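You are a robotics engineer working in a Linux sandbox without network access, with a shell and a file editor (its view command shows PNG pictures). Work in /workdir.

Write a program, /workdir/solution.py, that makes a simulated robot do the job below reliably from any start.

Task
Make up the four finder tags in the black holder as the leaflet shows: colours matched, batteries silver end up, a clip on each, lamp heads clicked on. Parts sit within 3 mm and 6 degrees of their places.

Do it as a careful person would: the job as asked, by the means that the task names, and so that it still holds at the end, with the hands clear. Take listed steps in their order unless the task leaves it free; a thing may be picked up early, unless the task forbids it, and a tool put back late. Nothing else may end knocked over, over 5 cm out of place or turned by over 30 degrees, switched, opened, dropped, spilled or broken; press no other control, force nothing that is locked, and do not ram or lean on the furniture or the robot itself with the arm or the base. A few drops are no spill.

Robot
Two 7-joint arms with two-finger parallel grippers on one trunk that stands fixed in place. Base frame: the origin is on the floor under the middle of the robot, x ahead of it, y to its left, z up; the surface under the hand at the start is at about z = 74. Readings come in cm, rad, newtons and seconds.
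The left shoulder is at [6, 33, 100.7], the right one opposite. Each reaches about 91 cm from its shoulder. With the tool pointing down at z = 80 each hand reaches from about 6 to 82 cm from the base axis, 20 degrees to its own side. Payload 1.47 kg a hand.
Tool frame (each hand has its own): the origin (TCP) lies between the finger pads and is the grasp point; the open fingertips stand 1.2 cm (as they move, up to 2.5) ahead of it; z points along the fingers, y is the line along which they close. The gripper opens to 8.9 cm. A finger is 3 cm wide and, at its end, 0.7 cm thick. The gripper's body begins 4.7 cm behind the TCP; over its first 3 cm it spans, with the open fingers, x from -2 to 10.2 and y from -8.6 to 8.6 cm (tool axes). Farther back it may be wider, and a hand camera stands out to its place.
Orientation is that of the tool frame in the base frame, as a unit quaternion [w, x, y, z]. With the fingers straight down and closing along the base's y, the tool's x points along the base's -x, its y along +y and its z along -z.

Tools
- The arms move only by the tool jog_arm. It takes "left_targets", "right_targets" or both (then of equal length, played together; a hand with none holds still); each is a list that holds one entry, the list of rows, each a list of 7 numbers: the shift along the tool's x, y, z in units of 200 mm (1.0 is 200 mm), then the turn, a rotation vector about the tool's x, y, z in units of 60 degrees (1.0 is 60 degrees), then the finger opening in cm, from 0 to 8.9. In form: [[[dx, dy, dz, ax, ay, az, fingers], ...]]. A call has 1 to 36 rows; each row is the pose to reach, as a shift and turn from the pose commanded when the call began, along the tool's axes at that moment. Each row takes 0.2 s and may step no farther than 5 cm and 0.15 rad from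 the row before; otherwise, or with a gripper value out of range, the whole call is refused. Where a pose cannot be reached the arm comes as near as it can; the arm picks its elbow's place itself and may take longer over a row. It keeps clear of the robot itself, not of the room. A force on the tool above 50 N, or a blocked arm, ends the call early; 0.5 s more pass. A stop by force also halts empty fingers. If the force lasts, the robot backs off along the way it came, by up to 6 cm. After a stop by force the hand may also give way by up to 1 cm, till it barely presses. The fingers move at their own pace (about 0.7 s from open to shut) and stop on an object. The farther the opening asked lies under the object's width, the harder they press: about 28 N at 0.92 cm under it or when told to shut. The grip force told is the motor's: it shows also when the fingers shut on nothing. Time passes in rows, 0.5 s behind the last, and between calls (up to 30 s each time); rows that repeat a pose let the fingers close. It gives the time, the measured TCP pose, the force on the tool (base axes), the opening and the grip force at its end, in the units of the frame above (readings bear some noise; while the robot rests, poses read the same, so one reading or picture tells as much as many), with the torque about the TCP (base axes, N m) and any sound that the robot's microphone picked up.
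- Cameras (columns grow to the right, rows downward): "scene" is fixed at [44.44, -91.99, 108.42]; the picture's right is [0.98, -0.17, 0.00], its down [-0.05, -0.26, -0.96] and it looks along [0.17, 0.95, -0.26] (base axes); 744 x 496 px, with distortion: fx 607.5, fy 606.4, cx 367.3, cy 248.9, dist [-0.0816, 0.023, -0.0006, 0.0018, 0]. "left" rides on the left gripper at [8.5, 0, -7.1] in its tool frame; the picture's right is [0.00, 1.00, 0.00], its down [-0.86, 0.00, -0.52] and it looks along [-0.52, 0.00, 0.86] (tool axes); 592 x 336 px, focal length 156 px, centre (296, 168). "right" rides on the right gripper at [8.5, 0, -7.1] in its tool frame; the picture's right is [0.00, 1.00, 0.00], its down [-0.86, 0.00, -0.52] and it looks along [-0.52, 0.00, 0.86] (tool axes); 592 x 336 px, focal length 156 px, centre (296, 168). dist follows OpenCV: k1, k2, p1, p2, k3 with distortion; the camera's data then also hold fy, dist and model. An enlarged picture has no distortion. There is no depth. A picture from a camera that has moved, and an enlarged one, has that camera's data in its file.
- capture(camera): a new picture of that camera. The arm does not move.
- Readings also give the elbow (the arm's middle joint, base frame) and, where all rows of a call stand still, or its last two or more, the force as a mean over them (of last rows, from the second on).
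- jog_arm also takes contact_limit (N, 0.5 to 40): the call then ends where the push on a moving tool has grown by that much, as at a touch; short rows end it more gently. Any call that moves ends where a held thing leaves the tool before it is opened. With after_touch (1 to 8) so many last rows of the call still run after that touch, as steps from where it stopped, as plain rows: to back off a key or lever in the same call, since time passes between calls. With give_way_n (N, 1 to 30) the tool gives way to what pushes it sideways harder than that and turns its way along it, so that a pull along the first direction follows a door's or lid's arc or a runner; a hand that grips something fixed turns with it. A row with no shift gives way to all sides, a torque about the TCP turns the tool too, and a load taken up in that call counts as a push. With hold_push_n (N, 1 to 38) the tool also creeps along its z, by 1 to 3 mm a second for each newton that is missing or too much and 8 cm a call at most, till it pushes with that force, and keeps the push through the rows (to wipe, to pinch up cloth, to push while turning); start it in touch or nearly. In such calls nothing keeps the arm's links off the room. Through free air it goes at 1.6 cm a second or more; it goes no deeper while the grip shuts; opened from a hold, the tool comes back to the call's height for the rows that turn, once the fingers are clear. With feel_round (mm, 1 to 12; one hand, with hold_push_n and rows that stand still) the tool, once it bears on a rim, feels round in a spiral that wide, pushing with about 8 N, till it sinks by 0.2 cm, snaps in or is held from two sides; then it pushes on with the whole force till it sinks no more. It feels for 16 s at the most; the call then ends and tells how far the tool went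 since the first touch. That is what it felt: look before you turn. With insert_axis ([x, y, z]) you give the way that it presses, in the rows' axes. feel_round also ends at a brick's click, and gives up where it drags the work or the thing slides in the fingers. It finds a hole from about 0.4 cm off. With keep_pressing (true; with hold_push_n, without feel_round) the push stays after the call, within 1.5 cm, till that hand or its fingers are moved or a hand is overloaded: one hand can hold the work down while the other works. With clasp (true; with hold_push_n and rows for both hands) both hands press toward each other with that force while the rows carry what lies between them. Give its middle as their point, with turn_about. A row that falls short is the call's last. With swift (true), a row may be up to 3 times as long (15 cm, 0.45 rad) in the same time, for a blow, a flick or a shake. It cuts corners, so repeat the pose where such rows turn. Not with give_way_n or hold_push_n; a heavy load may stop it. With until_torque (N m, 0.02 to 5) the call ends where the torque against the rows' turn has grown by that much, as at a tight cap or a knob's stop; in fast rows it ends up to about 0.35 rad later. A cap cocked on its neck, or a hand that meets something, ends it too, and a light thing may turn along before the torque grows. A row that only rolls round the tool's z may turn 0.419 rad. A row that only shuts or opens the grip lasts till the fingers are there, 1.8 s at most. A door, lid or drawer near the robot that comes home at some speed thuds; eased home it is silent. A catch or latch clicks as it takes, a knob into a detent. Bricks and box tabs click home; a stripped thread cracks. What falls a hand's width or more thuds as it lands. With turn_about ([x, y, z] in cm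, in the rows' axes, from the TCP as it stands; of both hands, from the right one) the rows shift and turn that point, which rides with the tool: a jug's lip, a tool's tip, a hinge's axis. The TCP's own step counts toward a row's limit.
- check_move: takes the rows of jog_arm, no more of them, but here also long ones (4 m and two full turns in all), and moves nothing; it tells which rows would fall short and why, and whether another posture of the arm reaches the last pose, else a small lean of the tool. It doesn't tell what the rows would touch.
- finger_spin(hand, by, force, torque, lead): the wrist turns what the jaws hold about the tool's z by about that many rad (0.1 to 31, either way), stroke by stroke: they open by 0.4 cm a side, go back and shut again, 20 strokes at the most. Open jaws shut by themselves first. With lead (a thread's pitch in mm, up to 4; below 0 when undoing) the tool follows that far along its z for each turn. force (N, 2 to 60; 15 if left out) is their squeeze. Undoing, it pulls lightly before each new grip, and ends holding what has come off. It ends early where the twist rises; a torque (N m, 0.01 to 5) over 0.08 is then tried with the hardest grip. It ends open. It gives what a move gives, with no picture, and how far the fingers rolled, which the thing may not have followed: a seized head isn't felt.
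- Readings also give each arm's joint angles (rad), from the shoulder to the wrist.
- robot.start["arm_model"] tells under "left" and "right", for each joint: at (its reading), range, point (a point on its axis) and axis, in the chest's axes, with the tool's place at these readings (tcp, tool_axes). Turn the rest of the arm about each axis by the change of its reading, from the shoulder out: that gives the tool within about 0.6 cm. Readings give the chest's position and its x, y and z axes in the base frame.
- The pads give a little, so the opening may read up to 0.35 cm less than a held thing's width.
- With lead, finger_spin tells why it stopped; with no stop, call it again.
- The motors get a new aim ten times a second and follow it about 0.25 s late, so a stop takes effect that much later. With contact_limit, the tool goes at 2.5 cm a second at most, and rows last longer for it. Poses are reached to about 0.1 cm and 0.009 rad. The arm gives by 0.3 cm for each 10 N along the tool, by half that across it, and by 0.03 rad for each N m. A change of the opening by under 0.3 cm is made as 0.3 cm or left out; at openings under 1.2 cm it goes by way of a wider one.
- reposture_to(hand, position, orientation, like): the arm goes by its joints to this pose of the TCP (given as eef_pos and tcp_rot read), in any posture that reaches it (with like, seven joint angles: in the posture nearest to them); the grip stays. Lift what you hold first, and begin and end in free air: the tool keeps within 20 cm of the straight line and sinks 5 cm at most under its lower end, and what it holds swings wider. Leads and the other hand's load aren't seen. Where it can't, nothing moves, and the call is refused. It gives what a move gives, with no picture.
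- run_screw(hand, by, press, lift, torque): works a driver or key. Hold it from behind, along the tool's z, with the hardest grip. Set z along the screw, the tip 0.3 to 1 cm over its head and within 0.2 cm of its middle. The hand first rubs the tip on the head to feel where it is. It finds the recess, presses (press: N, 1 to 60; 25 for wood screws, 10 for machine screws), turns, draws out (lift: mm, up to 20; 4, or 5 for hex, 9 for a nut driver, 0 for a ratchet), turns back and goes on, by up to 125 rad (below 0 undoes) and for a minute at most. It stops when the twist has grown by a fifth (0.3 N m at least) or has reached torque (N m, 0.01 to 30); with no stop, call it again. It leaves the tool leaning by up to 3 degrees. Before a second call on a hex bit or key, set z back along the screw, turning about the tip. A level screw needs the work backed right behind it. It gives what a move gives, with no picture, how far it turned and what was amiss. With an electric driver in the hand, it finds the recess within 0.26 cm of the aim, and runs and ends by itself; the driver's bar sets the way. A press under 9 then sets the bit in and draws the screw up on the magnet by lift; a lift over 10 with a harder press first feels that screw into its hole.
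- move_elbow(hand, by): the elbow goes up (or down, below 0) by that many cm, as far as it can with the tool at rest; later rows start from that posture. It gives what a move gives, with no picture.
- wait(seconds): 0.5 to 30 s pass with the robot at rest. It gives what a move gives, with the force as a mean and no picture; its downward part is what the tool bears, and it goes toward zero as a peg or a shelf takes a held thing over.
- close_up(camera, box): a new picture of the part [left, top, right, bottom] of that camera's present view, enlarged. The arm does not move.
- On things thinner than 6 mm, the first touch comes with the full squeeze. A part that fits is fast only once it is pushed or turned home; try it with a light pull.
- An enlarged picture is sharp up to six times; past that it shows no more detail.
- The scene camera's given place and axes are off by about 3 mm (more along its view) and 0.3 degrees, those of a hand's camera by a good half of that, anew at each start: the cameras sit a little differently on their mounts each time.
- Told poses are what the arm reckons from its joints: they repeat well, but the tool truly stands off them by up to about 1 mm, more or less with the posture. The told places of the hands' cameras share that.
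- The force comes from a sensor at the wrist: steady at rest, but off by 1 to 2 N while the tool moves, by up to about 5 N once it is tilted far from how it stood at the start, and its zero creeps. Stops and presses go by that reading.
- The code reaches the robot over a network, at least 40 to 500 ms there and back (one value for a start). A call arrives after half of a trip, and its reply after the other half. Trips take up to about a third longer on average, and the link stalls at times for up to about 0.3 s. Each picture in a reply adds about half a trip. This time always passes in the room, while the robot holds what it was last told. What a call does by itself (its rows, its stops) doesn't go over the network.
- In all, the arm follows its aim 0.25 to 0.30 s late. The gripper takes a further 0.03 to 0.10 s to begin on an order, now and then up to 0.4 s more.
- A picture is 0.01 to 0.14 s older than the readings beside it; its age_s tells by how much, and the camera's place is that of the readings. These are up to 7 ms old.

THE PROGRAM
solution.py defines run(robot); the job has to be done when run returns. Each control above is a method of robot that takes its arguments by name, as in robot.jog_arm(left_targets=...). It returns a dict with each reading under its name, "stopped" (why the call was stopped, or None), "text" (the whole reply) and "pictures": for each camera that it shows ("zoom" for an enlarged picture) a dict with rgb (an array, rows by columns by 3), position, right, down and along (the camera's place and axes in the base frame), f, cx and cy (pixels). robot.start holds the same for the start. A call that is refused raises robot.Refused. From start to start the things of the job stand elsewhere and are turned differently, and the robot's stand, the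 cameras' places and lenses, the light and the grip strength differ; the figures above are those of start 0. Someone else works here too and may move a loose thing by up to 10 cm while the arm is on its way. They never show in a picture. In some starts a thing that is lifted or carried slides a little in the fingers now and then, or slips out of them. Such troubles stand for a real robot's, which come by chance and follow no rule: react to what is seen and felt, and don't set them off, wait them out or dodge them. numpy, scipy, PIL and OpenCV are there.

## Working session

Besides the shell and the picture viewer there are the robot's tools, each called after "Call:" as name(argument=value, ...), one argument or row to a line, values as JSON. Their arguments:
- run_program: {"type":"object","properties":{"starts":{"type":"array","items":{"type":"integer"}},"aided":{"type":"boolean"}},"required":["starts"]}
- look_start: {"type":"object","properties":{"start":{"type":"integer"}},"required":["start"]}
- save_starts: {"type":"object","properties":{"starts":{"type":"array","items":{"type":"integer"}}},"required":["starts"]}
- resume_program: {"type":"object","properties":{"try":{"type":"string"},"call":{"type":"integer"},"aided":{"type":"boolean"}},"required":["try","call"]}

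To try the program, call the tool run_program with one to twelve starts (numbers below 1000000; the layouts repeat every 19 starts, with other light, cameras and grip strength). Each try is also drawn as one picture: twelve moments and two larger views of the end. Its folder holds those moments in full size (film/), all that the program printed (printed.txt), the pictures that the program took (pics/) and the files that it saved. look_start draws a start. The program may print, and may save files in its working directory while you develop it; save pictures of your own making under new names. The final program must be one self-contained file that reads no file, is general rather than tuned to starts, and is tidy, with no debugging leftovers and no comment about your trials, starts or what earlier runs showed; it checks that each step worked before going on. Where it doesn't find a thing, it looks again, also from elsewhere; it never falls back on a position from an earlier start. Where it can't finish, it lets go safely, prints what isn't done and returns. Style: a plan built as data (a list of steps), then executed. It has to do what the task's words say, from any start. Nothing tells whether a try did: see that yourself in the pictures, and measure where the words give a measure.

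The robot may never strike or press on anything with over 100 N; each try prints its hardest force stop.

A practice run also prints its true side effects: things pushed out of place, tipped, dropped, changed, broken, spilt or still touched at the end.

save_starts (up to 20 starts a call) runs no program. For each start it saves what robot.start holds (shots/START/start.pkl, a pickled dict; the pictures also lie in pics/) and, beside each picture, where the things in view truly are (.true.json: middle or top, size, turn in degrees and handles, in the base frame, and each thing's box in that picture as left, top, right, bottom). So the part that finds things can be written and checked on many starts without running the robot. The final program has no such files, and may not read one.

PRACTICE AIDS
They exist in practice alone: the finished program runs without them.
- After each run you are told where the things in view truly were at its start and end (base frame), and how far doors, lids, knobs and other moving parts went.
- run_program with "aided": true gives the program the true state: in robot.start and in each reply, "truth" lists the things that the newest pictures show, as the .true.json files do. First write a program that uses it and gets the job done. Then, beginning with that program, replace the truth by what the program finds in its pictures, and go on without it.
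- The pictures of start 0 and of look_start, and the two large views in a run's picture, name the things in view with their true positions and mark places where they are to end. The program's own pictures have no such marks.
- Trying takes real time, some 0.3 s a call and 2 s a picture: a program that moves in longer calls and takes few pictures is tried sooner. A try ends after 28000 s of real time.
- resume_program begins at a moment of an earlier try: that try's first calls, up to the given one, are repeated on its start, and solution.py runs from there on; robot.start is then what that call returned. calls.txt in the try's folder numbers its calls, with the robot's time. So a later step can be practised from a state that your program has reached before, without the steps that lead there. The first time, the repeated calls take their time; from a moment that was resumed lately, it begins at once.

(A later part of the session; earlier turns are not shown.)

```bash
cd /workdir && cat src/e_arm.py src/f_planner.py
```

```text
# ---------------------------------------------------------------- the arms

class Trouble(Exception):
    """A step did not go as planned."""


class FellShort(Trouble):
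    """An arm did not reach a pose from the posture that it was in."""


class OutOfReach(Trouble):
    """No arm gets to a place."""


class Chain:
    """An arm's joints, to foresee its posture at a tool pose."""

    def __init__(self, start, side):
        model = start["arm_model"][side]
        chest = pose(start["chest position"], np.transpose(start["chest axes"]))
        self.zero = np.array(model["at"])
        self.points = apply(chest, model["point"])
        self.axes = unit(np.array(model["axis"]) @ chest[:3, :3].T)
        self.tool = chest @ pose(model["tcp"], Rotation.from_matrix(np.transpose(model["tool_axes"])).as_matrix())

    def forward(self, joints):
        """Tool poses, and points and axes of the joints, for rows of joint angles."""
        moved = np.tile(np.eye(4), (len(joints), 1, 1))
        points, axes = [], []
        for point, axis, angles in zip(self.points, self.axes, (joints - self.zero).T):
            points.append(moved[:, :3, :3] @ point + moved[:, :3, 3])
            axes.append(moved[:, :3, :3] @ axis)
            moved[:, :3, :3] = moved[:, :3, :3] @ Rotation.from_rotvec(np.outer(angles, axis)).as_matrix()
            moved[:, :3, 3] = points[-1] - moved[:, :3, :3] @ point
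        return moved @ self.tool, np.stack(points, axis=1), np.stack(axes, axis=1)

    def solve(self, targets):
        """Elbow-up joint angles for tool poses, and how awkward each posture is (inf: out of reach)."""
        wrists = targets[:, :3, 3] - 24 * targets[:, :3, 2] - self.points[0]
        joints = np.tile([0, 0.3, 0, 1.8, 0, 1.3, 0], (len(targets), 1))
        joints[:, 0] = np.arctan2(wrists[:, 1], wrists[:, 0]) * np.sign(self.axes[0, 2])
        freedom = np.array([1, 1, 0.15, 1, 1, 1, 1])
        for k in range(24):
            tools, points, axes = self.forward(joints)
            turns = turn_vector(targets[:, :3, :3] @ tools[:, :3, :3].transpose(0, 2, 1))
            if k < 2:
                joints[:, 6] += np.sum(turns * axes[:, 6], axis=1)
                continue
            error = np.hstack([(targets[:, :3, 3] - tools[:, :3, 3]) / 30, turns])
            rates = np.concatenate([np.cross(axes, tools[:, None, :3, 3] - points) / 30, axes], axis=2)
            rates = rates * freedom[:, None]
            normal = rates.transpose(0, 2, 1) @ rates + 2e-3 * np.eye(6)
            steps = (rates @ np.linalg.solve(normal, error[..., None]))[..., 0] * freedom
            joints += steps / np.maximum(np.abs(steps).max(axis=1, keepdims=True) / 0.3, 1)
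        joints[:, 6] = (joints[:, 6] + np.pi) % (2 * np.pi) - np.pi
        margins = np.column_stack([joints[:, 3] - 0.75, 2.95 - joints[:, 3], 2.75 - np.abs(joints[:, 6]),
                                   joints[:, 5] - 0.15, 2.9 - joints[:, 5], 2.2 - np.abs(joints[:, 4])])
        cost = np.sum(np.clip(1 - margins / 0.4, 0, None) ** 2, axis=1) + 0.05 * joints[:, 6] ** 2
        reached = (np.linalg.norm(error, axis=1) < 0.01) & (margins.min(axis=1) > -0.12)
        return joints, np.where(reached, cost + 6 * (margins.min(axis=1) < 0), np.inf)


class Arm:
    """One arm with its gripper and camera."""

    def __init__(self, robot, side):
        self.robot, self.side = robot, side
        self.outward = EY if side == "left" else -EY
        self.chain = Chain(robot.start, side)
        self.width = WIDEST
        self.mount, self.calibrated = MOUNT, False
        self.tint = USUAL_TINT
        self.offset, self.snapped = np.zeros(3), False
        self.read(robot.start)
        self.first_view = View(robot.start["pictures"][side], MOUNT, self.opening, self.tint)
        self.agree_with(self.first_view, 1.0)

    def read(self, reply, sent=None):
        """Take in the readings.  Rows count from the commanded pose, which the tool misses by a hair."""
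        reading = {key[len(self.side) + 1:]: value for key, value in reply.items() if key.startswith(self.side)}
        turned = Rotation.from_quat(np.roll(reading["tcp_rot"], -1)).as_matrix()
        self.tool = pose(self.offset + reading["eef_pos"], turned)
        self.aim = self.tool
        if sent is not None and not reply["stopped"] and gap(sent, self.tool)[0] < 0.2:
            self.aim = between(sent, self.tool, 0.3)
        self.joints = np.array(reading["joint angles"])
        self.opening = reading["opening"]
        self.force = np.array(reading.get("mean force", reading["contact_force"]))
        self.stopped = reply["stopped"]
        self.snapped |= "snap" in reply["text"]

    def agree_with(self, view, share):
        """The readings and the camera's data place the tool a little apart; the camera's place counts."""
        shift = share * (view.tool - self.tool)[:3, 3]
        self.offset, self.tool, self.aim = self.offset + shift, shifted(self.tool, shift), shifted(self.aim, shift)

    def rows(self, poses):
        steps = [inverse(self.aim) @ target for target in poses]
        return [[[*map(float, step[:3, 3] / 20), *map(float, turn_vector(step[:3, :3]) / (60 * DEG)),
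                  float(self.width)] for step in steps]]

    def follow(self, poses, **options):
        """Play poses as rows; returns why the arm stopped early, or None."""
        while poses:
            count = next((k for k, target in enumerate(poses[:36]) if gap(self.tool, target)[1] > 2.4), 36)
            sent, poses = poses[:count], poses[count:]
            self.read(self.robot.jog_arm(**{self.side + "_targets": self.rows(sent)}, **options), sent[-1])
            if self.stopped or (poses and gap(self.tool, sent[-1])[0] > 1):
                return self.stopped or "it fell short"
        return None

    def line(self, waypoints, pace):
        return self.line_from(self.aim, waypoints, pace)

    @staticmethod
    def line_from(start, waypoints, pace):
        """Poses from start through waypoints, at most pace cm apart."""
        stops = [start, *waypoints]
        gaps = np.array([gap(a, b) for a, b in zip(stops, stops[1:])])
        ends = np.cumsum(np.maximum(gaps[:, 0] / pace, gaps[:, 1] / min(0.11, pace / 10)) + 1e-6)
        poses = []
        for way in np.linspace(0, ends[-1], int(ends[-1]) + 2)[1:]:
            k = min(np.searchsorted(ends, way), len(ends) - 1)
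            begun = ends[k - 1] if k else 0
            poses.append(between(stops[k], stops[k + 1], (way - begun) / (ends[k] - begun)))
        return poses

    def go(self, *waypoints, pace=3.0, loosely=False):
        """Move through waypoints in free air; loosely means that it may end short of the last."""
        stopped = self.follow(self.line(waypoints, pace) + [waypoints[-1]])
        distance, angle = gap(self.tool, waypoints[-1])
        if self.stopped:
            raise Trouble(f"the {self.side} arm was stopped: {stopped}")
        if not loosely and (distance > 0.4 or angle > 2 * DEG):
            raise FellShort(f"the {self.side} arm fell short")

    def nudge(self, shift, pace=0.4, **options):
        return self.follow(self.line([shifted(self.aim, shift)], pace), **options)

    def align(self, target, axis):
        """Go to a pose, and creep till the tool is within a hair of it across an axis."""
        self.go(target, pace=0.4)
        for hair in (0.03, 0.04, 0.05, 0.06, 0.07):
            error = np.cross(np.cross(axis, (target - self.tool)[:3, 3]), axis)
            if np.linalg.norm(error) < hair:
                return
            self.nudge(error)

    def set_fingers(self, width):
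        self.width = float(np.clip(width, 0, WIDEST))
        self.follow([self.aim] * 2)

    def reposture(self, target):
        joints = self.chain.solve(target[None])[0][0]
        told = shifted(target, -self.offset)
        self.read(self.robot.reposture_to(
            hand=self.side, position=told[:3, 3].tolist(), like=joints.tolist(),
            orientation=np.roll(Rotation.from_matrix(told[:3, :3]).as_quat(), 1).tolist()))

    def view(self, points=None):
        """A picture: the whole view, or one enlarged as far as it still holds the points."""
        if points is None:
            picture = self.robot.capture(camera=self.side)["pictures"][self.side]
        else:
            wide = self.first_view
            pixels = wide.project(apply(wide.camera @ inverse(self.tool @ self.mount), points))[0]
            low, high = np.clip(pixels.min(axis=0), 0, wide.size), np.clip(pixels.max(axis=0), 0, wide.size)
            half = wide.size / 2 * np.clip(np.max((high - low) / wide.size), 1 / 6, 0.9)
            middle = np.clip((low + high) / 2, half, wide.size - half)
            box = np.r_[middle - half, middle + half].tolist()
            picture = self.robot.close_up(camera=self.side, box=box)["pictures"]["zoom"]
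        view = View(picture, self.mount, self.opening, self.tint)
        self.agree_with(view, 0.6)
        keep(view, picture, self)  #dev
        return view

    def calibrate(self):
        """Find how the camera truly sits on the hand, from where it sees the fingertips."""
        views = []
        for width, sides in ((WIDEST, [(-1,), (1,)]), (2.4, [(-1, 1)])):
            self.set_fingers(width)
            for both in sides:
                tips = lattice([-2, 2], np.outer(both, width / 2 + np.array([-0.5, 1.3])).ravel(),
                               tip_reach(width) + np.array([-1.6, 0.4]))
                views.append(self.view(apply(self.tool, tips)))
        found = fit([finger_marks(view.opening) for view in views], views, np.eye(4),
                    (0.2,) * 3 + (0.003,) * 3, 0.2, None, held=True, pivot=MOUNT[:3, 3])
        note("calibrate", self.side, found.at[:3, 3], turn_vector(found.at[:3, :3]), found.support)  #dev
        if found.support > 0.5:
            self.mount, self.calibrated = inverse(found.at) @ self.mount, True


# ---------------------------------------------------------------- room to move

CELL = 0.1
ROOMS = (0.1, 0.22, 0.4, 0.7)
ROOM_COSTS = np.array([np.inf, 3.0, 1.2, 0.3, 0.0])


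class Ground:
    """The table as seen from above: where it is bare, and how high other people's things may stand."""

    def __init__(self, holder):
        self.level = holder.at[2, 3]
        self.corner = holder.at[:3, 3] - (45, 55, 0)
        self.counts, self.charted = (800, 1200), False
        self.top, self.bare = np.zeros((2, *self.counts[::-1]), bool)
        self.clutter = np.zeros(self.counts[::-1], np.float32)

    def cells(self, points):
        index = np.round((points[..., :2] - self.corner[:2]) / CELL).astype(np.int32)
        return np.clip(index[..., 1], 0, self.counts[1] - 1), np.clip(index[..., 0], 0, self.counts[0] - 1)

    def raster(self, things):
        heights = np.zeros_like(self.clutter)
        for thing in things:
            points = thing.points
            np.maximum.at(heights, self.cells(points), points[:, 2] - self.level)
        return heights

    def room(self, things):
        """For each cell, how far it is from these things and from all that is not bare table."""
        free = self.bare & (self.raster(things) == 0)
        return cv2.distanceTransform(free.astype(np.uint8), cv2.DIST_L2, 5) * CELL

    def chart(self, views, things):
        """Pale clutter may slope up as the leaflet does; any other is taken as a tall box too."""
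        seen, bare, pale = (np.zeros_like(self.clutter) for _ in range(3))
        for view in views:
            clear = ~view.blind & ~np.any([view.cover(thing, 1) for thing in things], axis=0)
            for total, image in ((seen, clear), (bare, clear & (view.paints == PAINTS.index("table"))),
                                 (pale, clear & (view.paints == PAINTS.index("grey")))):
                total += view.plan(image.astype(np.float32), self.corner, CELL, self.counts)
        under = cv2.dilate(self.raster(things), disc(0.8, CELL)) > 0
        self.bare = (bare > 0.45 * np.maximum(seen, 1)) | under
        top = cv2.morphologyEx(self.bare.astype(np.uint8), cv2.MORPH_OPEN, disc(1.5, CELL))
        top = cv2.morphologyEx(top, cv2.MORPH_CLOSE, disc(2.0, CELL))
        labels = cv2.connectedComponents(top)[1]
        self.top = top = labels == labels[self.cells(things[0].middle)]
        self.bare &= top
        boxes = cv2.morphologyEx((~top & (seen > 0.5) & (pale + bare < 0.3 * seen)).astype(np.uint8),
                                 cv2.MORPH_OPEN, disc(1.2, CELL))
        inside = cv2.distanceTransform((~top).astype(np.uint8), cv2.DIST_L2, 5) * CELL
        self.clutter = np.maximum(np.minimum(1.5 * inside, 22), 8.5 * boxes).astype(np.float32)
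        self.clutter[:, :np.flatnonzero(top.sum(axis=0) > 200)[0] + 10] = 0
        self.charted = True
        keep_ground(self)  #dev


class Terrain:
    """The heights of all things on the table, widened by several margins."""

    def __init__(self, ground, things):
        self.ground = ground
        heights = ground.raster(things)
        widened = [cv2.dilate(heights, disc(room, CELL)) for room in ROOMS]
        self.layers = [np.where(layer > 0, layer + room, 0.06 + 0.25 * room) for layer, room in zip(widened, ROOMS)]
        self.wide = np.maximum(cv2.dilate(widened[-1], disc(0.8, CELL)), cv2.dilate(ground.clutter, disc(0.5, CELL)))

    def placed(self, tools, points):
        world = points @ tools[:, :3, :3].transpose(0, 2, 1).astype(np.float32) + tools[:, None, :3, 3]
        return self.ground.cells(world), world[..., 2] - self.ground.level

    def cost(self, tools, points):
        """How cramped it is for points of the tool's frame to come straight down to each tool pose."""
        costs = []
        for k in range(0, len(tools), 100):
            cells, heights = self.placed(tools[k:k + 100], points)
            room = np.sum([np.all(heights > layer[cells], axis=1) for layer in self.layers], axis=0)
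            into = np.max(self.ground.clutter[cells] - heights, axis=1)
            costs.append(ROOM_COSTS[room] + np.where(into > 0, 10 + 3 * into, np.clip(into + 1.5, 0, None) ** 2))
        return np.concatenate(costs)

    def lift(self, tools, points, unknown=0):
        """By how much each tool pose must rise to pass well over everything, and over unknown things so high."""
        cells, heights = self.placed(tools, points)
        return np.max(np.maximum(self.wide[cells], unknown) - heights, axis=1) + 1.2


# ---------------------------------------------------------------- grips

Grip = namedtuple("Grip", "part width cost rough", defaults=(False,))
Kind = namedtuple("Kind", "name shape grips mouth overhang play touch")
Move = namedtuple("Move", "cost arm part tool grip slack goals")
Push = namedtuple("Push", "cost arm part tool shift")
SLACKS = {0.9: 0.0, 0.45: 1.2}
CLIP_LEANS = np.arange(-168, 181, 15)


def grip_at(lean, spin, anchor, across, depth, width):
    """The part's pose in the tool's frame, when its anchor lies between the pads, depth behind the tips.

    At lean 0 the tool points down the part's axis; a positive lean turns the camera toward its top.
    """
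    rotation = turn(EZ * spin) @ frame(-EZ, -EX) @ turn(EY * lean)
    return inverse(pose(anchor - rotation @ (across, 0, tip_reach(width) - depth), rotation))


def bite(part, width, line):
    """How much of a contact line lies well on the pads."""
    points = apply(part, np.linspace(*line, 41))
    behind = tip_reach(width) - points[:, 2]
    on_pads = (np.abs(points[:, 0]) < PAD_HALF_WIDTH - 0.12) & (behind > 0.25) & (behind < PAD_LENGTH)
    return on_pads.mean() * np.linalg.norm(line[1] - line[0])


def lean_cost(lean):
    """Aiming is surest where the camera looks nearly down the part's axis."""
    return float(np.clip(abs(lean - 45 * DEG) / (45 * DEG) - 0.4, 0, 1.5) ** 2)


def round_grips(width, ends, heights, depths, least, enough):
    grips = []
    for lean, height, depth in itertools.product(np.arange(-170, 181, 10) * DEG, heights, depths):
        part = grip_at(lean, 0, height * EZ, 0, depth, width)
        held = bite(part, width, np.outer(ends, EZ))
        if held >= least:
            grips.append(Grip(part, width, 2 * max(1 - held / enough, 0) + lean_cost(lean)))
    return grips


def ring_grips():
    """A clip's ring has twelve flats: it sits firmly on these, and may roll off a corner."""
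    holds = [(lean, across, depth) for lean in CLIP_LEANS
             for across, depth in ((0, 0.6), (0, 0.85), (0.7, 0.7), (-0.7, 0.7), (0, 1.1))]
    holds += [(lean, across, 0.22) for lean in (0, 180) for across in (0, 0.7, -0.7)]
    holds += [(lean, across, depth) for lean in CLIP_LEANS if 60 < abs(lean) < 120
              for across in (1.05, -1.05) for depth in (0.6, 0.4)]
    grips = []
    spins = {0: 1.4, 15: 0, -15: 0, 30: 1.6, -30: 1.6, 55: 1.8, -55: 1.8, 75: 2, -75: 2, 90: 1.4}
    for (angle, askew), half in itertools.product(spins.items(), (0, 180)):
        spin = (angle + half) * DEG
        closing = heading(spin + 90 * DEG)
        extent = CLIP.points @ closing
        width, anchor = np.ptp(extent), RING_HEIGHT / 2 * EZ + closing * (extent.max() + extent.min()) / 2
        for lean, across, depth in holds:
            cost = askew + lean_cost(lean * DEG) + abs(depth - 0.85) + abs(across)
            part = grip_at(lean * DEG, spin, anchor, across, depth, width)
            grips.append(Grip(part, round(width, 2), cost, rough=abs(across) > 1 or abs(angle) == 75))
    return grips


def pinches(closing, width, faces):
    """Grips on two flat faces of a clip, given by points midway between them, where the rest leaves room."""
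    anchor, grips = faces.mean(axis=0), []
    rest = CLIP.points[np.abs((CLIP.points - anchor) @ closing) > width / 2 + 0.02]
    for angle, side in itertools.product(np.arange(0, 360, 15) * DEG, (1, -1)):
        rotation = frame(side * closing)[:, [1, 2, 0]] @ turn(EY * angle)
        (x, _, z), (rest_x, _, rest_z) = ((faces - anchor) @ rotation).T, ((rest - anchor) @ rotation).T
        for across in np.arange(-7, 8) * 0.3:
            on_pads = np.abs(x - across) < PAD_HALF_WIDTH - 0.12
            deepest = rest_z[np.abs(rest_x - across) < PAD_HALF_WIDTH + 0.25].min(initial=z.max()) - 0.15
            for tip in np.arange(deepest, z.min(), -0.35):
                held = np.mean(on_pads & (z < tip - 0.2))
                if held > 0.12:
                    tool = pose(anchor + rotation @ (across, 0, tip - tip_reach(width)), rotation)
                    grips.append(Grip(inverse(tool), width, 5 - 3 * min(held, 0.4), rough=True))
    return grips


def clip_grips():
    return (ring_grips() + pinches(EZ, RING_HEIGHT, rings(1.11, [RING_HEIGHT / 2], 48))
            + pinches(EY, 0.97, lattice([1.45], [0], np.linspace(-2.3, 0.6, 30))))


def end_grips(length, depth):
    """Grips from end to end, to free a lying part that has no room at its sides."""
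    rotation = np.column_stack([-EY, EZ, -EX])
    tools = [pose(length / 2 * EZ - rotation @ (across, 0, tip_reach(length) - depth), rotation)
             for across in (-1.15, -0.6, 0, 0.6, 1.15)]
    return [Grip(inverse(tool), length, 4, rough=True) for tool in tools]


# A part meets the rim of its seat when it is mouth short of where it is let go, and is clear of the
# seat overhang higher up.  It goes in if it is off by no more than play, and is lowered with touch N.
BARRELS = Kind("barrel", BARREL, end_grips(BARREL_TOP, 0.7)
               + round_grips(2.18, (0.1, BARREL_SHOULDER), (2.5, 3.3, 4.0, 4.6), (0.4, 0.8, 1.2), 1.2, 2.0),
               mouth=HOLDER_TOP - HOLE_FLOOR, overhang=0, play=0.15, touch=8)
BATTERIES = Kind("battery", BATTERY, end_grips(BATTERY_TOP, 0.33)
                 + round_grips(1.0, (0, 4.25), (2.2, 3.4, 3.8, 4.2), (0.33, 0.55, 0.8), 0.6, 1.2),
                 mouth=1.8, overhang=0, play=0.11, touch=4)
CLIPS = Kind("clip", CLIP, clip_grips(), mouth=BARREL_TOP - BARREL_SHOULDER, overhang=1.2, play=0.07, touch=2.5)
HEADS = Kind("lamp head", HEAD, end_grips(HEAD_TOP, 0.7)
             + round_grips(2.55, (0, 3.39), (1.5, 2.0, 2.5, 3.0), (0.2, 0.45, 0.7, 1.0), 1.3, 2.4),
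             mouth=BARREL_TOP - BARREL_SHOULDER - RING_HEIGHT, overhang=0.8, play=0.1, touch=4)
KINDS = {kind.shape: kind for kind in (BARRELS, BATTERIES, CLIPS, HEADS)}


def spun(shape, at, step=15):
    """The poses that a part of this shape looks the same in."""
    if shape is CLIP:
        return at[None]
    at = pose(at[:3, 3], frame(at[:3, 2], EZ if abs(at[2, 2]) < 0.9 else EX))
    return np.array([at @ pose(rotation=turn(EZ * angle)) for angle in np.arange(0, 360, step) * DEG])


def slant_cost(tools):
    """Tools are best kept near upright, with the fingers closing level."""
    tilt, roll = np.arccos(np.clip(-tools[:, 2, 2], -1, 1)), np.abs(np.arcsin(np.clip(tools[:, 2, 1], -1, 1)))
    cost = 0.5 * (tilt / (50 * DEG)) ** 3 + (roll / (12 * DEG)) ** 2 + 3 * (tilt > 82 * DEG)
    return np.where((tilt < 97 * DEG) & (roll < 35 * DEG), cost, np.inf)


def pick_options(part, terrain, arms, breadth):
    """The ways to take a part, as moves that have no goals yet; the cheapest first."""
    grips = KINDS[part.shape].grips
    poses = spun(part.shape, part.at)
    tools = (poses[None] @ np.array([inverse(grip.part) for grip in grips])[:, None]).reshape(-1, 4, 4)
    which = np.repeat(np.arange(len(grips)), len(poses))
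    slant = slant_cost(tools)
    costs = slant + np.array([grip.cost for grip in grips])[which]
    widths = np.array([grip.width for grip in grips])[which]
    tips = tools[:, 2, 3] + tools[:, 2, 2] * tip_reach(widths) - 1.6 * np.abs(tools[:, 2, 0])
    usable = np.flatnonzero((slant < 4.5) & (tips > terrain.ground.level + 0.08))
    usable = usable[np.argsort(costs[usable])[:breadth]]
    cramped, slacks = np.full(len(tools), np.inf), np.zeros(len(tools))
    for width, (slack, extra) in itertools.product(set(widths[usable]), SLACKS.items()):
        some = usable[(widths[usable] == width) & (cramped[usable] > extra)]
        if len(some):
            cost = terrain.cost(tools[some], hand_points(round(width + slack, 1))) + extra
            slacks[some] = np.where(cost < cramped[some], slack, slacks[some])
            cramped[some] = np.minimum(cost, cramped[some])
    usable = usable[np.isfinite(cramped[usable])]
    moves = {}
    for arm, extra in arms.items() if len(usable) else ():
        raised = tools[usable] + pose(5 * EZ) - np.eye(4)
        totals = costs[usable] + cramped[usable] + arm.chain.solve(raised)[1] + extra
        for i, total in sorted(zip(usable, totals), key=lambda item: item[1]):
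            if np.isfinite(total):
                moves.setdefault((arm, which[i]), Move(total, arm, part, tools[i], grips[which[i]], slacks[i], None))
    return sorted(moves.values(), key=lambda move: move.cost)


def best_setting(arm, held, width, goals, terrain, inertia=0.0):
    """Cost and index of the goal pose to which an arm brings a part best, held as it is.

    inertia is the cost of turning the tool by a rad from how it stands.
    """
    tools = goals @ inverse(held)
    costs = slant_cost(tools)
    if inertia:
        costs += inertia * np.array([gap(tool, arm.tool)[1] for tool in tools])
    for stage in (lambda some: arm.chain.solve(some + pose(3 * EZ) - np.eye(4))[1],
                  lambda some: terrain.cost(some, hand_points(round(width + 0.8, 1))),
                  lambda some: 0.3 * terrain.cost(some, hand_points(round(width, 1)))):
        usable = np.isfinite(costs)
        if usable.any():
            costs[usable] += stage(tools[usable])
    return float(costs.min()), int(costs.argmin())


def best_move(options, goals, terrain, limit=np.inf):
    """The cheapest of the options, counting in what it costs to bring the part to one of the goals."""
    best, barred = None, set()
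    for move in options:
        if move.cost >= limit:
            break
        key = move.arm, tuple(np.round(move.grip.part[:3, :3], 2).ravel())
        tools = goals @ inverse(move.grip.part)
        if key in barred or move.cost + slant_cost(tools).min() >= limit:
            continue
        cost = move.cost + best_setting(move.arm, move.grip.part, move.grip.width, goals, terrain)[0]
        if cost < limit:
            best, limit = move._replace(cost=cost, goals=goals), cost
        elif not np.isfinite(cost) and not np.isfinite(move.arm.chain.solve(tools)[1] + slant_cost(tools)).any():
            barred.add(key)
    return best


def slideways(part, others, ground):
    """The shifts by which a part can be slid to where there is more room, each with its cost."""
    heights, room, points = ground.raster(others), ground.room(others), part.points
    lengths = np.arange(0, 8.1, 0.5)
    for way in map(heading, np.arange(0, 360, 15) * DEG):
        swept = points + lengths[:, None, None] * way
        hits = np.sum(heights[ground.cells(swept)] > swept[..., 2] - ground.level + 0.1, axis=1)
        rooms = np.minimum(room[ground.cells(swept)].min(axis=1), 2.2)
        costs = np.where(np.minimum.accumulate(hits <= hits[0]), 2 * (2.2 - rooms) + 0.2 * lengths, np.inf)
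        rolling = 6 * np.linalg.norm(np.cross(way, part.at[:3, 2])) if part.shape in ROUND else 0
        if rooms[costs.argmin()] > rooms[0] + 0.6:
            yield lengths[costs.argmin()] * way, costs.min() + rolling


def pushes_by(part, shift, cost, ground):
    """The places behind a part from which the shut fingertips give it a shift; off its middle it may turn away."""
    way, tips = unit(shift), ground.level + 0.25
    aside = np.cross(EZ, way)
    ahead, beside = np.array([way, aside]) @ (part.points[part.points[:, 2] > tips] - part.middle).T
    for quarter, side, space in itertools.product(range(4), np.arange(-7, 8) * 0.4, (0.3, 1.0)):
        half_depth, half_width = (0.72, 1.6) if quarter % 2 else (1.6, 0.72)
        lane = np.abs(beside - side) < half_width
        if lane.any() and np.ptp(beside[lane]) > 0.45:
            spot = part.middle + (ahead[lane].min() - half_depth - space) * way + side * aside
            tool = pose(np.r_[spot[:2], tips + tip_reach(0)], turn(EZ * quarter * 90 * DEG) @ frame(-EZ, way))
            yield Push(cost + (1 + 2 * abs(side)) / half_width, None, part, tool, shift + space * way)


def best_push(part, others, ground, arms):
    """The cheapest way to push a part into the open with the shut fingertips, or None."""
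    pushes = [push for shift, cost in slideways(part, others, ground) for push in pushes_by(part, shift, cost, ground)]
    before, beside = Terrain(ground, others + [part]), Terrain(ground, others)
    cramped = before.cost(np.array([push.tool for push in pushes]), hand_points(0)) if pushes else []
    pushes = [push._replace(cost=push.cost + cost) for push, cost in zip(pushes, cramped) if np.isfinite(cost)]
    if not pushes:
        return None
    starts, costs = np.array([push.tool for push in pushes]), np.array([push.cost for push in pushes])
    for share in np.linspace(0.2, 1, 5):
        ends = np.array([shifted(push.tool, share * push.shift) for push in pushes])
        costs += 0.4 * beside.cost(ends, hand_points(0))
    totals = np.array([costs + extra + np.maximum(arm.chain.solve(starts + pose(5 * EZ) - np.eye(4))[1],
                                                  arm.chain.solve(ends)[1]) for arm, extra in arms.items()])
    side, best = np.unravel_index(totals.argmin(), totals.shape)
    return pushes[best]._replace(cost=totals.min(), arm=list(arms)[side]) if np.isfinite(totals.min()) else None
```

```bash
cd /workdir && cat src/g_bench.py
```

```text
# ---------------------------------------------------------------- knowing the table and moving over it

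SURVEY_SPOTS = ((0, 26), (-16, 26), (0, 3), (-16, 3), (-16, -20), (0, -20))
SURVEY_SHIFTS = ((0, 0, 0), (-3, -14, 0), (-3, 14, 0), (5, 0, 0))
LOOKING_DOWN = frame(-EZ) @ turn(EY * 20 * DEG)
Load = namedtuple("Load", "part at width")


def box_round(point, radius):
    return point + radius * lattice(*[(-1, 1)] * 3) * 0.8


class Bench:
    """The two arms, and what is known of the things on the table."""

    def __init__(self, robot):
        self.robot = robot
        self.arms = [Arm(robot, side) for side in ("left", "right")]
        self.arm = self.load = self.ground = None
        self.holder, self.rack = Thing("holder", HOLDER), Thing("battery rack", RACK)
        self.fixtures = [self.holder, self.rack, Thing("peg board", PEG_BOARD)]
        self.parts = [Thing(f"{colour} {kind.name}", kind.shape, colour)
                      for kind in (BARRELS, HEADS) for colour in COLOURS]
        self.parts += [Thing(kind.name, kind.shape) for kind in (BATTERIES, CLIPS) for _ in COLOURS]

    def things(self, *without):
        return [thing for thing in self.fixtures + self.parts if thing.at is not None and thing not in without]

    def terrain(self, *without):
        return Terrain(self.ground, self.things(*without))

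    def lose(self, part):
        note("lost", part.name)  #dev
        if part.at is not None:
            part.last_seen = part.middle
        part.at, part.sure, part.tag = None, False, None

    # ---- moving

    def park(self, arm):
        arm.reposture(pose((25, 0, 102) + 55 * arm.outward, frame(-EZ)))

    def rise(self):
        """Straight up, till the hand may swing about freely."""
        arm = self.arm
        lift = max(self.terrain().lift(arm.tool[None], self.carried())[0] + 6,
                   self.ground.level + 16 - apply(arm.tool, self.carried())[:, 2].min())
        if lift > 0.5:
            arm.go(shifted(arm.tool, lift * EZ), pace=4.0, loosely=True)

    def use(self, arm):
        """Only one arm is over the table at a time.  Its camera is calibrated when it first gets there."""
        if arm is self.arm:
            return
        if self.arm:
            self.rise()
            self.park(self.arm)
        self.arm = arm
        if not arm.calibrated:
            self.travel(pose(self.holder.at[:3, 3] + (-17, 0, 22) + 18 * arm.outward, LOOKING_DOWN), loosely=True)
            arm.calibrate()
            arm.tint = arm.view().tint_at(apply(self.holder.at, lattice(np.arange(-20, 4, 0.5), range(-20, 21), [0])))

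    def carried(self):
        """Points on the hand and on what it holds, in the tool's frame."""
        points = hand_points(round(max(self.arm.opening, self.arm.width), 1))
        return np.vstack([points, apply(self.load.at, self.load.part.shape.points)]) if self.load else points

    def tallest(self):
        """How high a part may stand that someone has put in the way; a load is carried no higher than need be."""
        if not self.load:
            return BARREL_TOP
        return max((BARREL_TOP if part.at is None else part.points[:, 2].max() - self.ground.level
                    for part in self.parts if not part.tag and part is not self.load.part), default=0)

    def route(self, target):
        """Poses that lead to right above the target, at the lowest safe height."""
        arm, points = self.arm, self.carried()
        joints = arm.chain.solve(np.array([arm.tool, shifted(target, 3 * EZ)]))[0]
        distance, swing = gap(arm.tool, target)[0], np.abs(joints[1] - joints[0])
        shares = np.linspace(0, 1, int(max(distance / 2.5, swing.max() / 0.15)) + 2)
        route = np.array([between(arm.tool, target, share) for share in shares])
        if swing[6] > 1.5 or swing[4] > 0.8:
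            swung = arm.chain.forward(joints[0] + np.outer(shares, joints[1] - joints[0]))[0]
            route[1:-1, :3, :3] = swung[1:-1, :3, :3]
        unknown = self.tallest() if np.linalg.norm((target - arm.tool)[:2, 3]) > 12 else 0
        heights = route[:, 2, 3] + np.maximum(self.terrain().lift(route, points, unknown), 0)
        heights = np.max([heights, np.r_[heights[1:], 0], np.r_[0, heights[:-1]]], axis=0)
        route[:, 2, 3] = np.minimum(np.maximum.accumulate(heights), np.maximum.accumulate(heights[::-1])[::-1])
        return route

    def travel(self, target, loosely=False):
        """Up, across and down to the target.  A long way with an empty hand is gone by the joints."""
        arm = self.arm
        joints = arm.chain.solve(shifted(target, 3 * EZ)[None])[0][0]
        awkward = abs(arm.joints[2]) > 0.5 or abs(joints[0] - arm.joints[0]) > 0.45 or abs(joints[6]) > 2.2
        pace = 2.5 if self.load else 4.0
        if self.load or not awkward or gap(arm.tool, target)[0] < 3:
            with contextlib.suppress(FellShort):
                arm.go(*self.route(target), target, pace=pace)
                return
            note("  fell short; swing")  #dev
        self.swing_over(target)
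        arm.go(*self.route(target), target, pace=pace, loosely=loosely)

    def swing_over(self, target):
        """Get into the usual posture, in free air above the target."""
        self.rise()
        lift = max(self.route(target)[:, 2, 3].max() + 5 - target[2, 3],
                   self.ground.level + 16 - apply(target, self.carried())[:, 2].min())
        inward = unit((self.arm.chain.points[0] - target[:3, 3]) * (1, 1, 0))
        for more in (0, 7, 14):
            above = np.array([shifted(target, (lift + more) * EZ + back * inward) for back in range(0, 25, 4)])
            with contextlib.suppress(self.robot.Refused):
                self.arm.reposture(above[np.isfinite(self.arm.chain.solve(above)[1]).argmax()])
                return
            note("  swing refused")  #dev

    # ---- looking

    def viewpoint(self, point, distance, slants, target=None, unlike=None):
        """An arm and its tool pose for a look at a point, from a direction unlike a given one."""
        lines = [np.sin(slant) * heading(angle) - np.cos(slant) * EZ for slant in np.array(slants) * DEG
                 for angle in (np.arange(0, 360, 30) * DEG if slant else [0])]
        others = self.things(target)
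        tools, costs = [], []
        for line in lines:
            eye = point - distance * line
            cost = 2 * abs(angle_between(line, -EZ) - slants[0] * DEG)
            if target:
                hiders = in_the_way(eye, point, target.shape.radius, others)
                cost += 6 * (1 - unhidden(eye, target.points[::23], hiders).mean())
            if unlike is not None:
                cost += 8 * max(40 * DEG - angle_between(line, unlike), 0)
            for roll, lean in itertools.product(np.arange(-90, 91, 30) * DEG, (8 * DEG, 24 * DEG)):
                rotation = frame(line, heading(roll)) @ turn(EY * lean)
                tools.append(pose(eye - rotation @ MOUNT[:3, 3], rotation))
                costs.append(cost + 0.8 * abs(roll) + 0.5 * lean)
        tools, costs = np.array(tools), np.array(costs)
        points = hand_points(WIDEST)[::3]
        costs += slant_cost(tools) + 20 * np.maximum(self.terrain().lift(tools, points), 0)
        costs += 20 * np.maximum(self.ground.level + 7.5 - tools[:, 2, 3] - 2.5 * tools[:, 2, 2], 0)
        totals = np.array([costs + arm.chain.solve(tools)[1] + 1.5 * (arm is not self.arm) for arm in self.arms])
        side, best = np.unravel_index(totals.argmin(), totals.shape)
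        if totals[side, best] > 25:
            raise OutOfReach("there is no place to look from")
        return self.arms[side], tools[best]

    def look_from(self, arm, tool):
        self.use(arm)
        self.travel(tool, loosely=True)

    def look_down(self, spots, size):
        """Views from high above of the stretches of table round some spots, as far as they can be reached."""
        for spot in spots:
            with contextlib.suppress(OutOfReach):
                self.look_from(*self.viewpoint(spot, 30, (0, 12, 24)))
                yield self.arm.view(spot + lattice([-size[0], size[0]], [-size[1], size[1]], [0]))

    def close_views(self, point, radius, target=None, slants=(25, 12, 38, 0)):
        """Two enlarged views of a place, from different sides."""
        views = []
        for _ in range(2):
            unlike = unit(point - views[0].eye) if views else None
            self.look_from(*self.viewpoint(point, 19.5, slants, target, unlike))
            views.append(self.arm.view(box_round(point, radius)))
        return views

    def inspect(self, part):
        """Look closely at how a loose part lies; returns whether it is there."""
        spot, others, views = part.middle, self.things(part), []
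        with contextlib.suppress(OutOfReach):
            views = self.close_views(spot, part.shape.radius + 1.5, part)
        quality, at = pin_down(part, views, spot, self.ground.level, others)
        if views and quality < CLEAR_FIT:
            quality, at = max((quality, at), judge(part, views, part.at, ANYHOW, 0.3, others), key=lambda item: item[0])
        if part.shape is CLIP and quality > FAIR_FIT:
            quality, at, plain = find_tail(part, views, at, others)
            if not plain:
                views += self.close_views(spot, part.shape.radius + 1.5, part, slants=(50, 38, 25))
                quality, at, _ = find_tail(part, views, at, others)
        note("inspect", part.name, quality, at)  #dev
        if quality > FAIR_FIT:
            part.at, part.sure = at, True
        else:
            self.lose(part)
        return part.at is not None

    def find(self, like, views, low, high):
        """Search a region for the missing parts like this one, and look closely where the views leave a doubt."""
        missing = [part for part in self.parts if part.name == like.name and part.at is None]
        ground, top = self.ground, self.holder.points
        spots = spots_of(like, views, low, high, ground.level, ground, self.things())[:6 + 2 * len(missing)]
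        spots += spots_of(like, views, top.min(axis=0), top.max(axis=0), top[:, 2].max(), ground, self.things())[:3]
        doubtful = []
        for spot in spots:
            quality, at = pin_down(like, views, spot, ground.level, self.things())
            note("find", like.name, spot, quality)  #dev
            if quality > CLEAR_FIT:
                missing.pop(0).at = at
            elif quality > 0.35:
                doubtful.append((quality, at))
            if not missing:
                return
        for _, at in sorted(doubtful, key=lambda item: -item[0])[:len(missing) + 2]:
            if missing and all(np.linalg.norm(apply(at, like.shape.middle) - part.middle) > 0.8
                               for part in self.parts if part.at is not None):
                missing[0].at = at
                if self.inspect(missing[0]):
                    missing.pop(0)
                else:
                    missing[0].last_seen = None

    def find_holder(self):
        """Find the holder roughly in the first pictures, or else in new ones from elsewhere."""
        views = [arm.first_view for arm in self.arms]
        for arm, y in zip(self.arms[::-1] * 2 + [None], (-5, 10, -30, 35, None)):
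            if self.place_holder(views, (25, -55), (95, 55)):
                return
            if arm:
                arm.reposture(pose((45, y, START_LEVEL + 28), LOOKING_DOWN))
                views = [arm.view()]
                self.park(arm)
        raise Trouble("the holder is not to be seen")

    def place_holder(self, views, low, high):
        quality, at = search(self.holder, views, headings(HOLDER, np.eye(4), 4 * DEG), np.r_[low[:2], START_LEVEL],
                             np.r_[high[:2], START_LEVEL], 0.6, (1, 1, 0.3, 0.001, 0.001, 0.5), [])
        note("holder", quality, at)  #dev
        if quality > FAIR_FIT:
            self.holder.at = pose(at[:3, 3], frame(EZ, at[:3, 0]))
        return quality > FAIR_FIT

    def survey(self, shift=(0, 0, 0)):
        """Look over the whole table; the first time, also chart it."""
        spots = apply(self.holder.at, [(x, y, 0) for x, y in SURVEY_SPOTS]) + shift
        low, high = spots.min(axis=0) - (14, 14, 0), spots.max(axis=0) + (16, 22, 0)
        views, wide = [], []
        for view in self.look_down(spots, (14, 25)):
            views.append(view)
            if not self.ground.charted and view.eye[0] > spots[:, 0].mean():
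                wide.append(self.arm.view())
        if self.ground.charted:
            self.take_stock(views, low, high)
            return
        if not self.place_holder(views, low, high):
            self.holder.at = None
            raise Trouble("the holder is not where it seemed to be")
        self.ground = Ground(self.holder)
        self.find_boards(views, low, high)
        self.ground.chart(views + wide, self.things())
        self.take_stock(views, low, high)
        self.ground.chart(views + wide, self.things())

    def take_stock(self, views, low, high):
        """Keep what still lies as known in these views, and search a region for the rest."""
        self.find_boards(views, low, high)
        for part in self.gone(views):
            self.lose(part)
        self.find_racked_batteries(views)
        for part in {part.name: part for part in self.parts if part.at is None}.values():
            self.find(part, views, low, high)

    def find_boards(self, views, low, high):
        """The battery rack and the peg board, unless they are seen to stand where they did."""
        spread, level = (1, 1, 0.05, 0.002, 0.002, 0.5), self.ground.level
        for board in self.fixtures[1:]:
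            known = self.things(board)
            if board.at is None or judge(board, views, board.at, spread, 0.2, known)[0] < FAIR_FIT:
                quality, at = search(board, views, headings(board.shape, np.eye(4), 5 * DEG)[:36],
                                     np.r_[low[:2], level], np.r_[high[:2], level], 0.5, spread, known, tries=3)
                note(board.name, quality, at)  #dev
                board.at = at if quality > (FAIR_FIT if board.at is None else CLEAR_FIT) else board.at

    def find_racked_batteries(self, views):
        batteries = [part for part in self.parts if part.shape is BATTERY]
        for y in ROW_PLACES if self.rack.at is not None else ():
            place = self.rack.at @ pose((0, y, RACK_FLOOR))
            missing = [part for part in batteries if part.at is None]
            if missing and all(part.at is None or shape_gap(BATTERY, part.at, place)[0] > 1 for part in batteries):
                flipped = place @ pose(BATTERY_TOP * EZ, turn(EX * np.pi))
                quality, at = best_fit(missing[0], views, (place, flipped), (0.1, 0.1, 0.05, 0.04, 0.04, 1), 0.15,
                                       self.things())
                note("racked", quality, at)  #dev
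                missing[0].at = at if quality > 0.4 else None

    def gone(self, views):
        """The loose parts in whose places the views show something else."""
        gone = []
        for part in self.parts:
            if part.at is not None and not part.tag:
                near = [view for view in views if view.scale(part.middle) > 6]
                paints, count = agreement(part, part.at, near, self.things(part))
                if count > 12 and paints < 0.3: note("  weak", part.name, paints, count)  #dev
                if count > 22 and paints < (0.1 if part.colour else -0.5):
                    gone.append(part)
        return gone

    def review(self):
        """Check in a wide view that the loose parts round the hand still lie where they did."""
        gone = self.gone([self.arm.view()])
        for part in gone:
            self.lose(part)
        if gone:
            raise Trouble(f"the {gone[0].name} has been moved")

    def find_lost(self):
        """Look for the parts that have gone, first round where they were and then everywhere."""
        for part in self.parts:
            if part.at is None and part.last_seen is not None:
                spot, part.last_seen = np.r_[part.last_seen[:2], self.ground.level], None
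                views = list(self.look_down(spot + lattice([-3], [-7, 7], [0]), (15, 22)))
                self.take_stock(views, spot - (15, 20, 0), spot + (15, 20, 0))
                if part.at is None:
                    self.survey()
```

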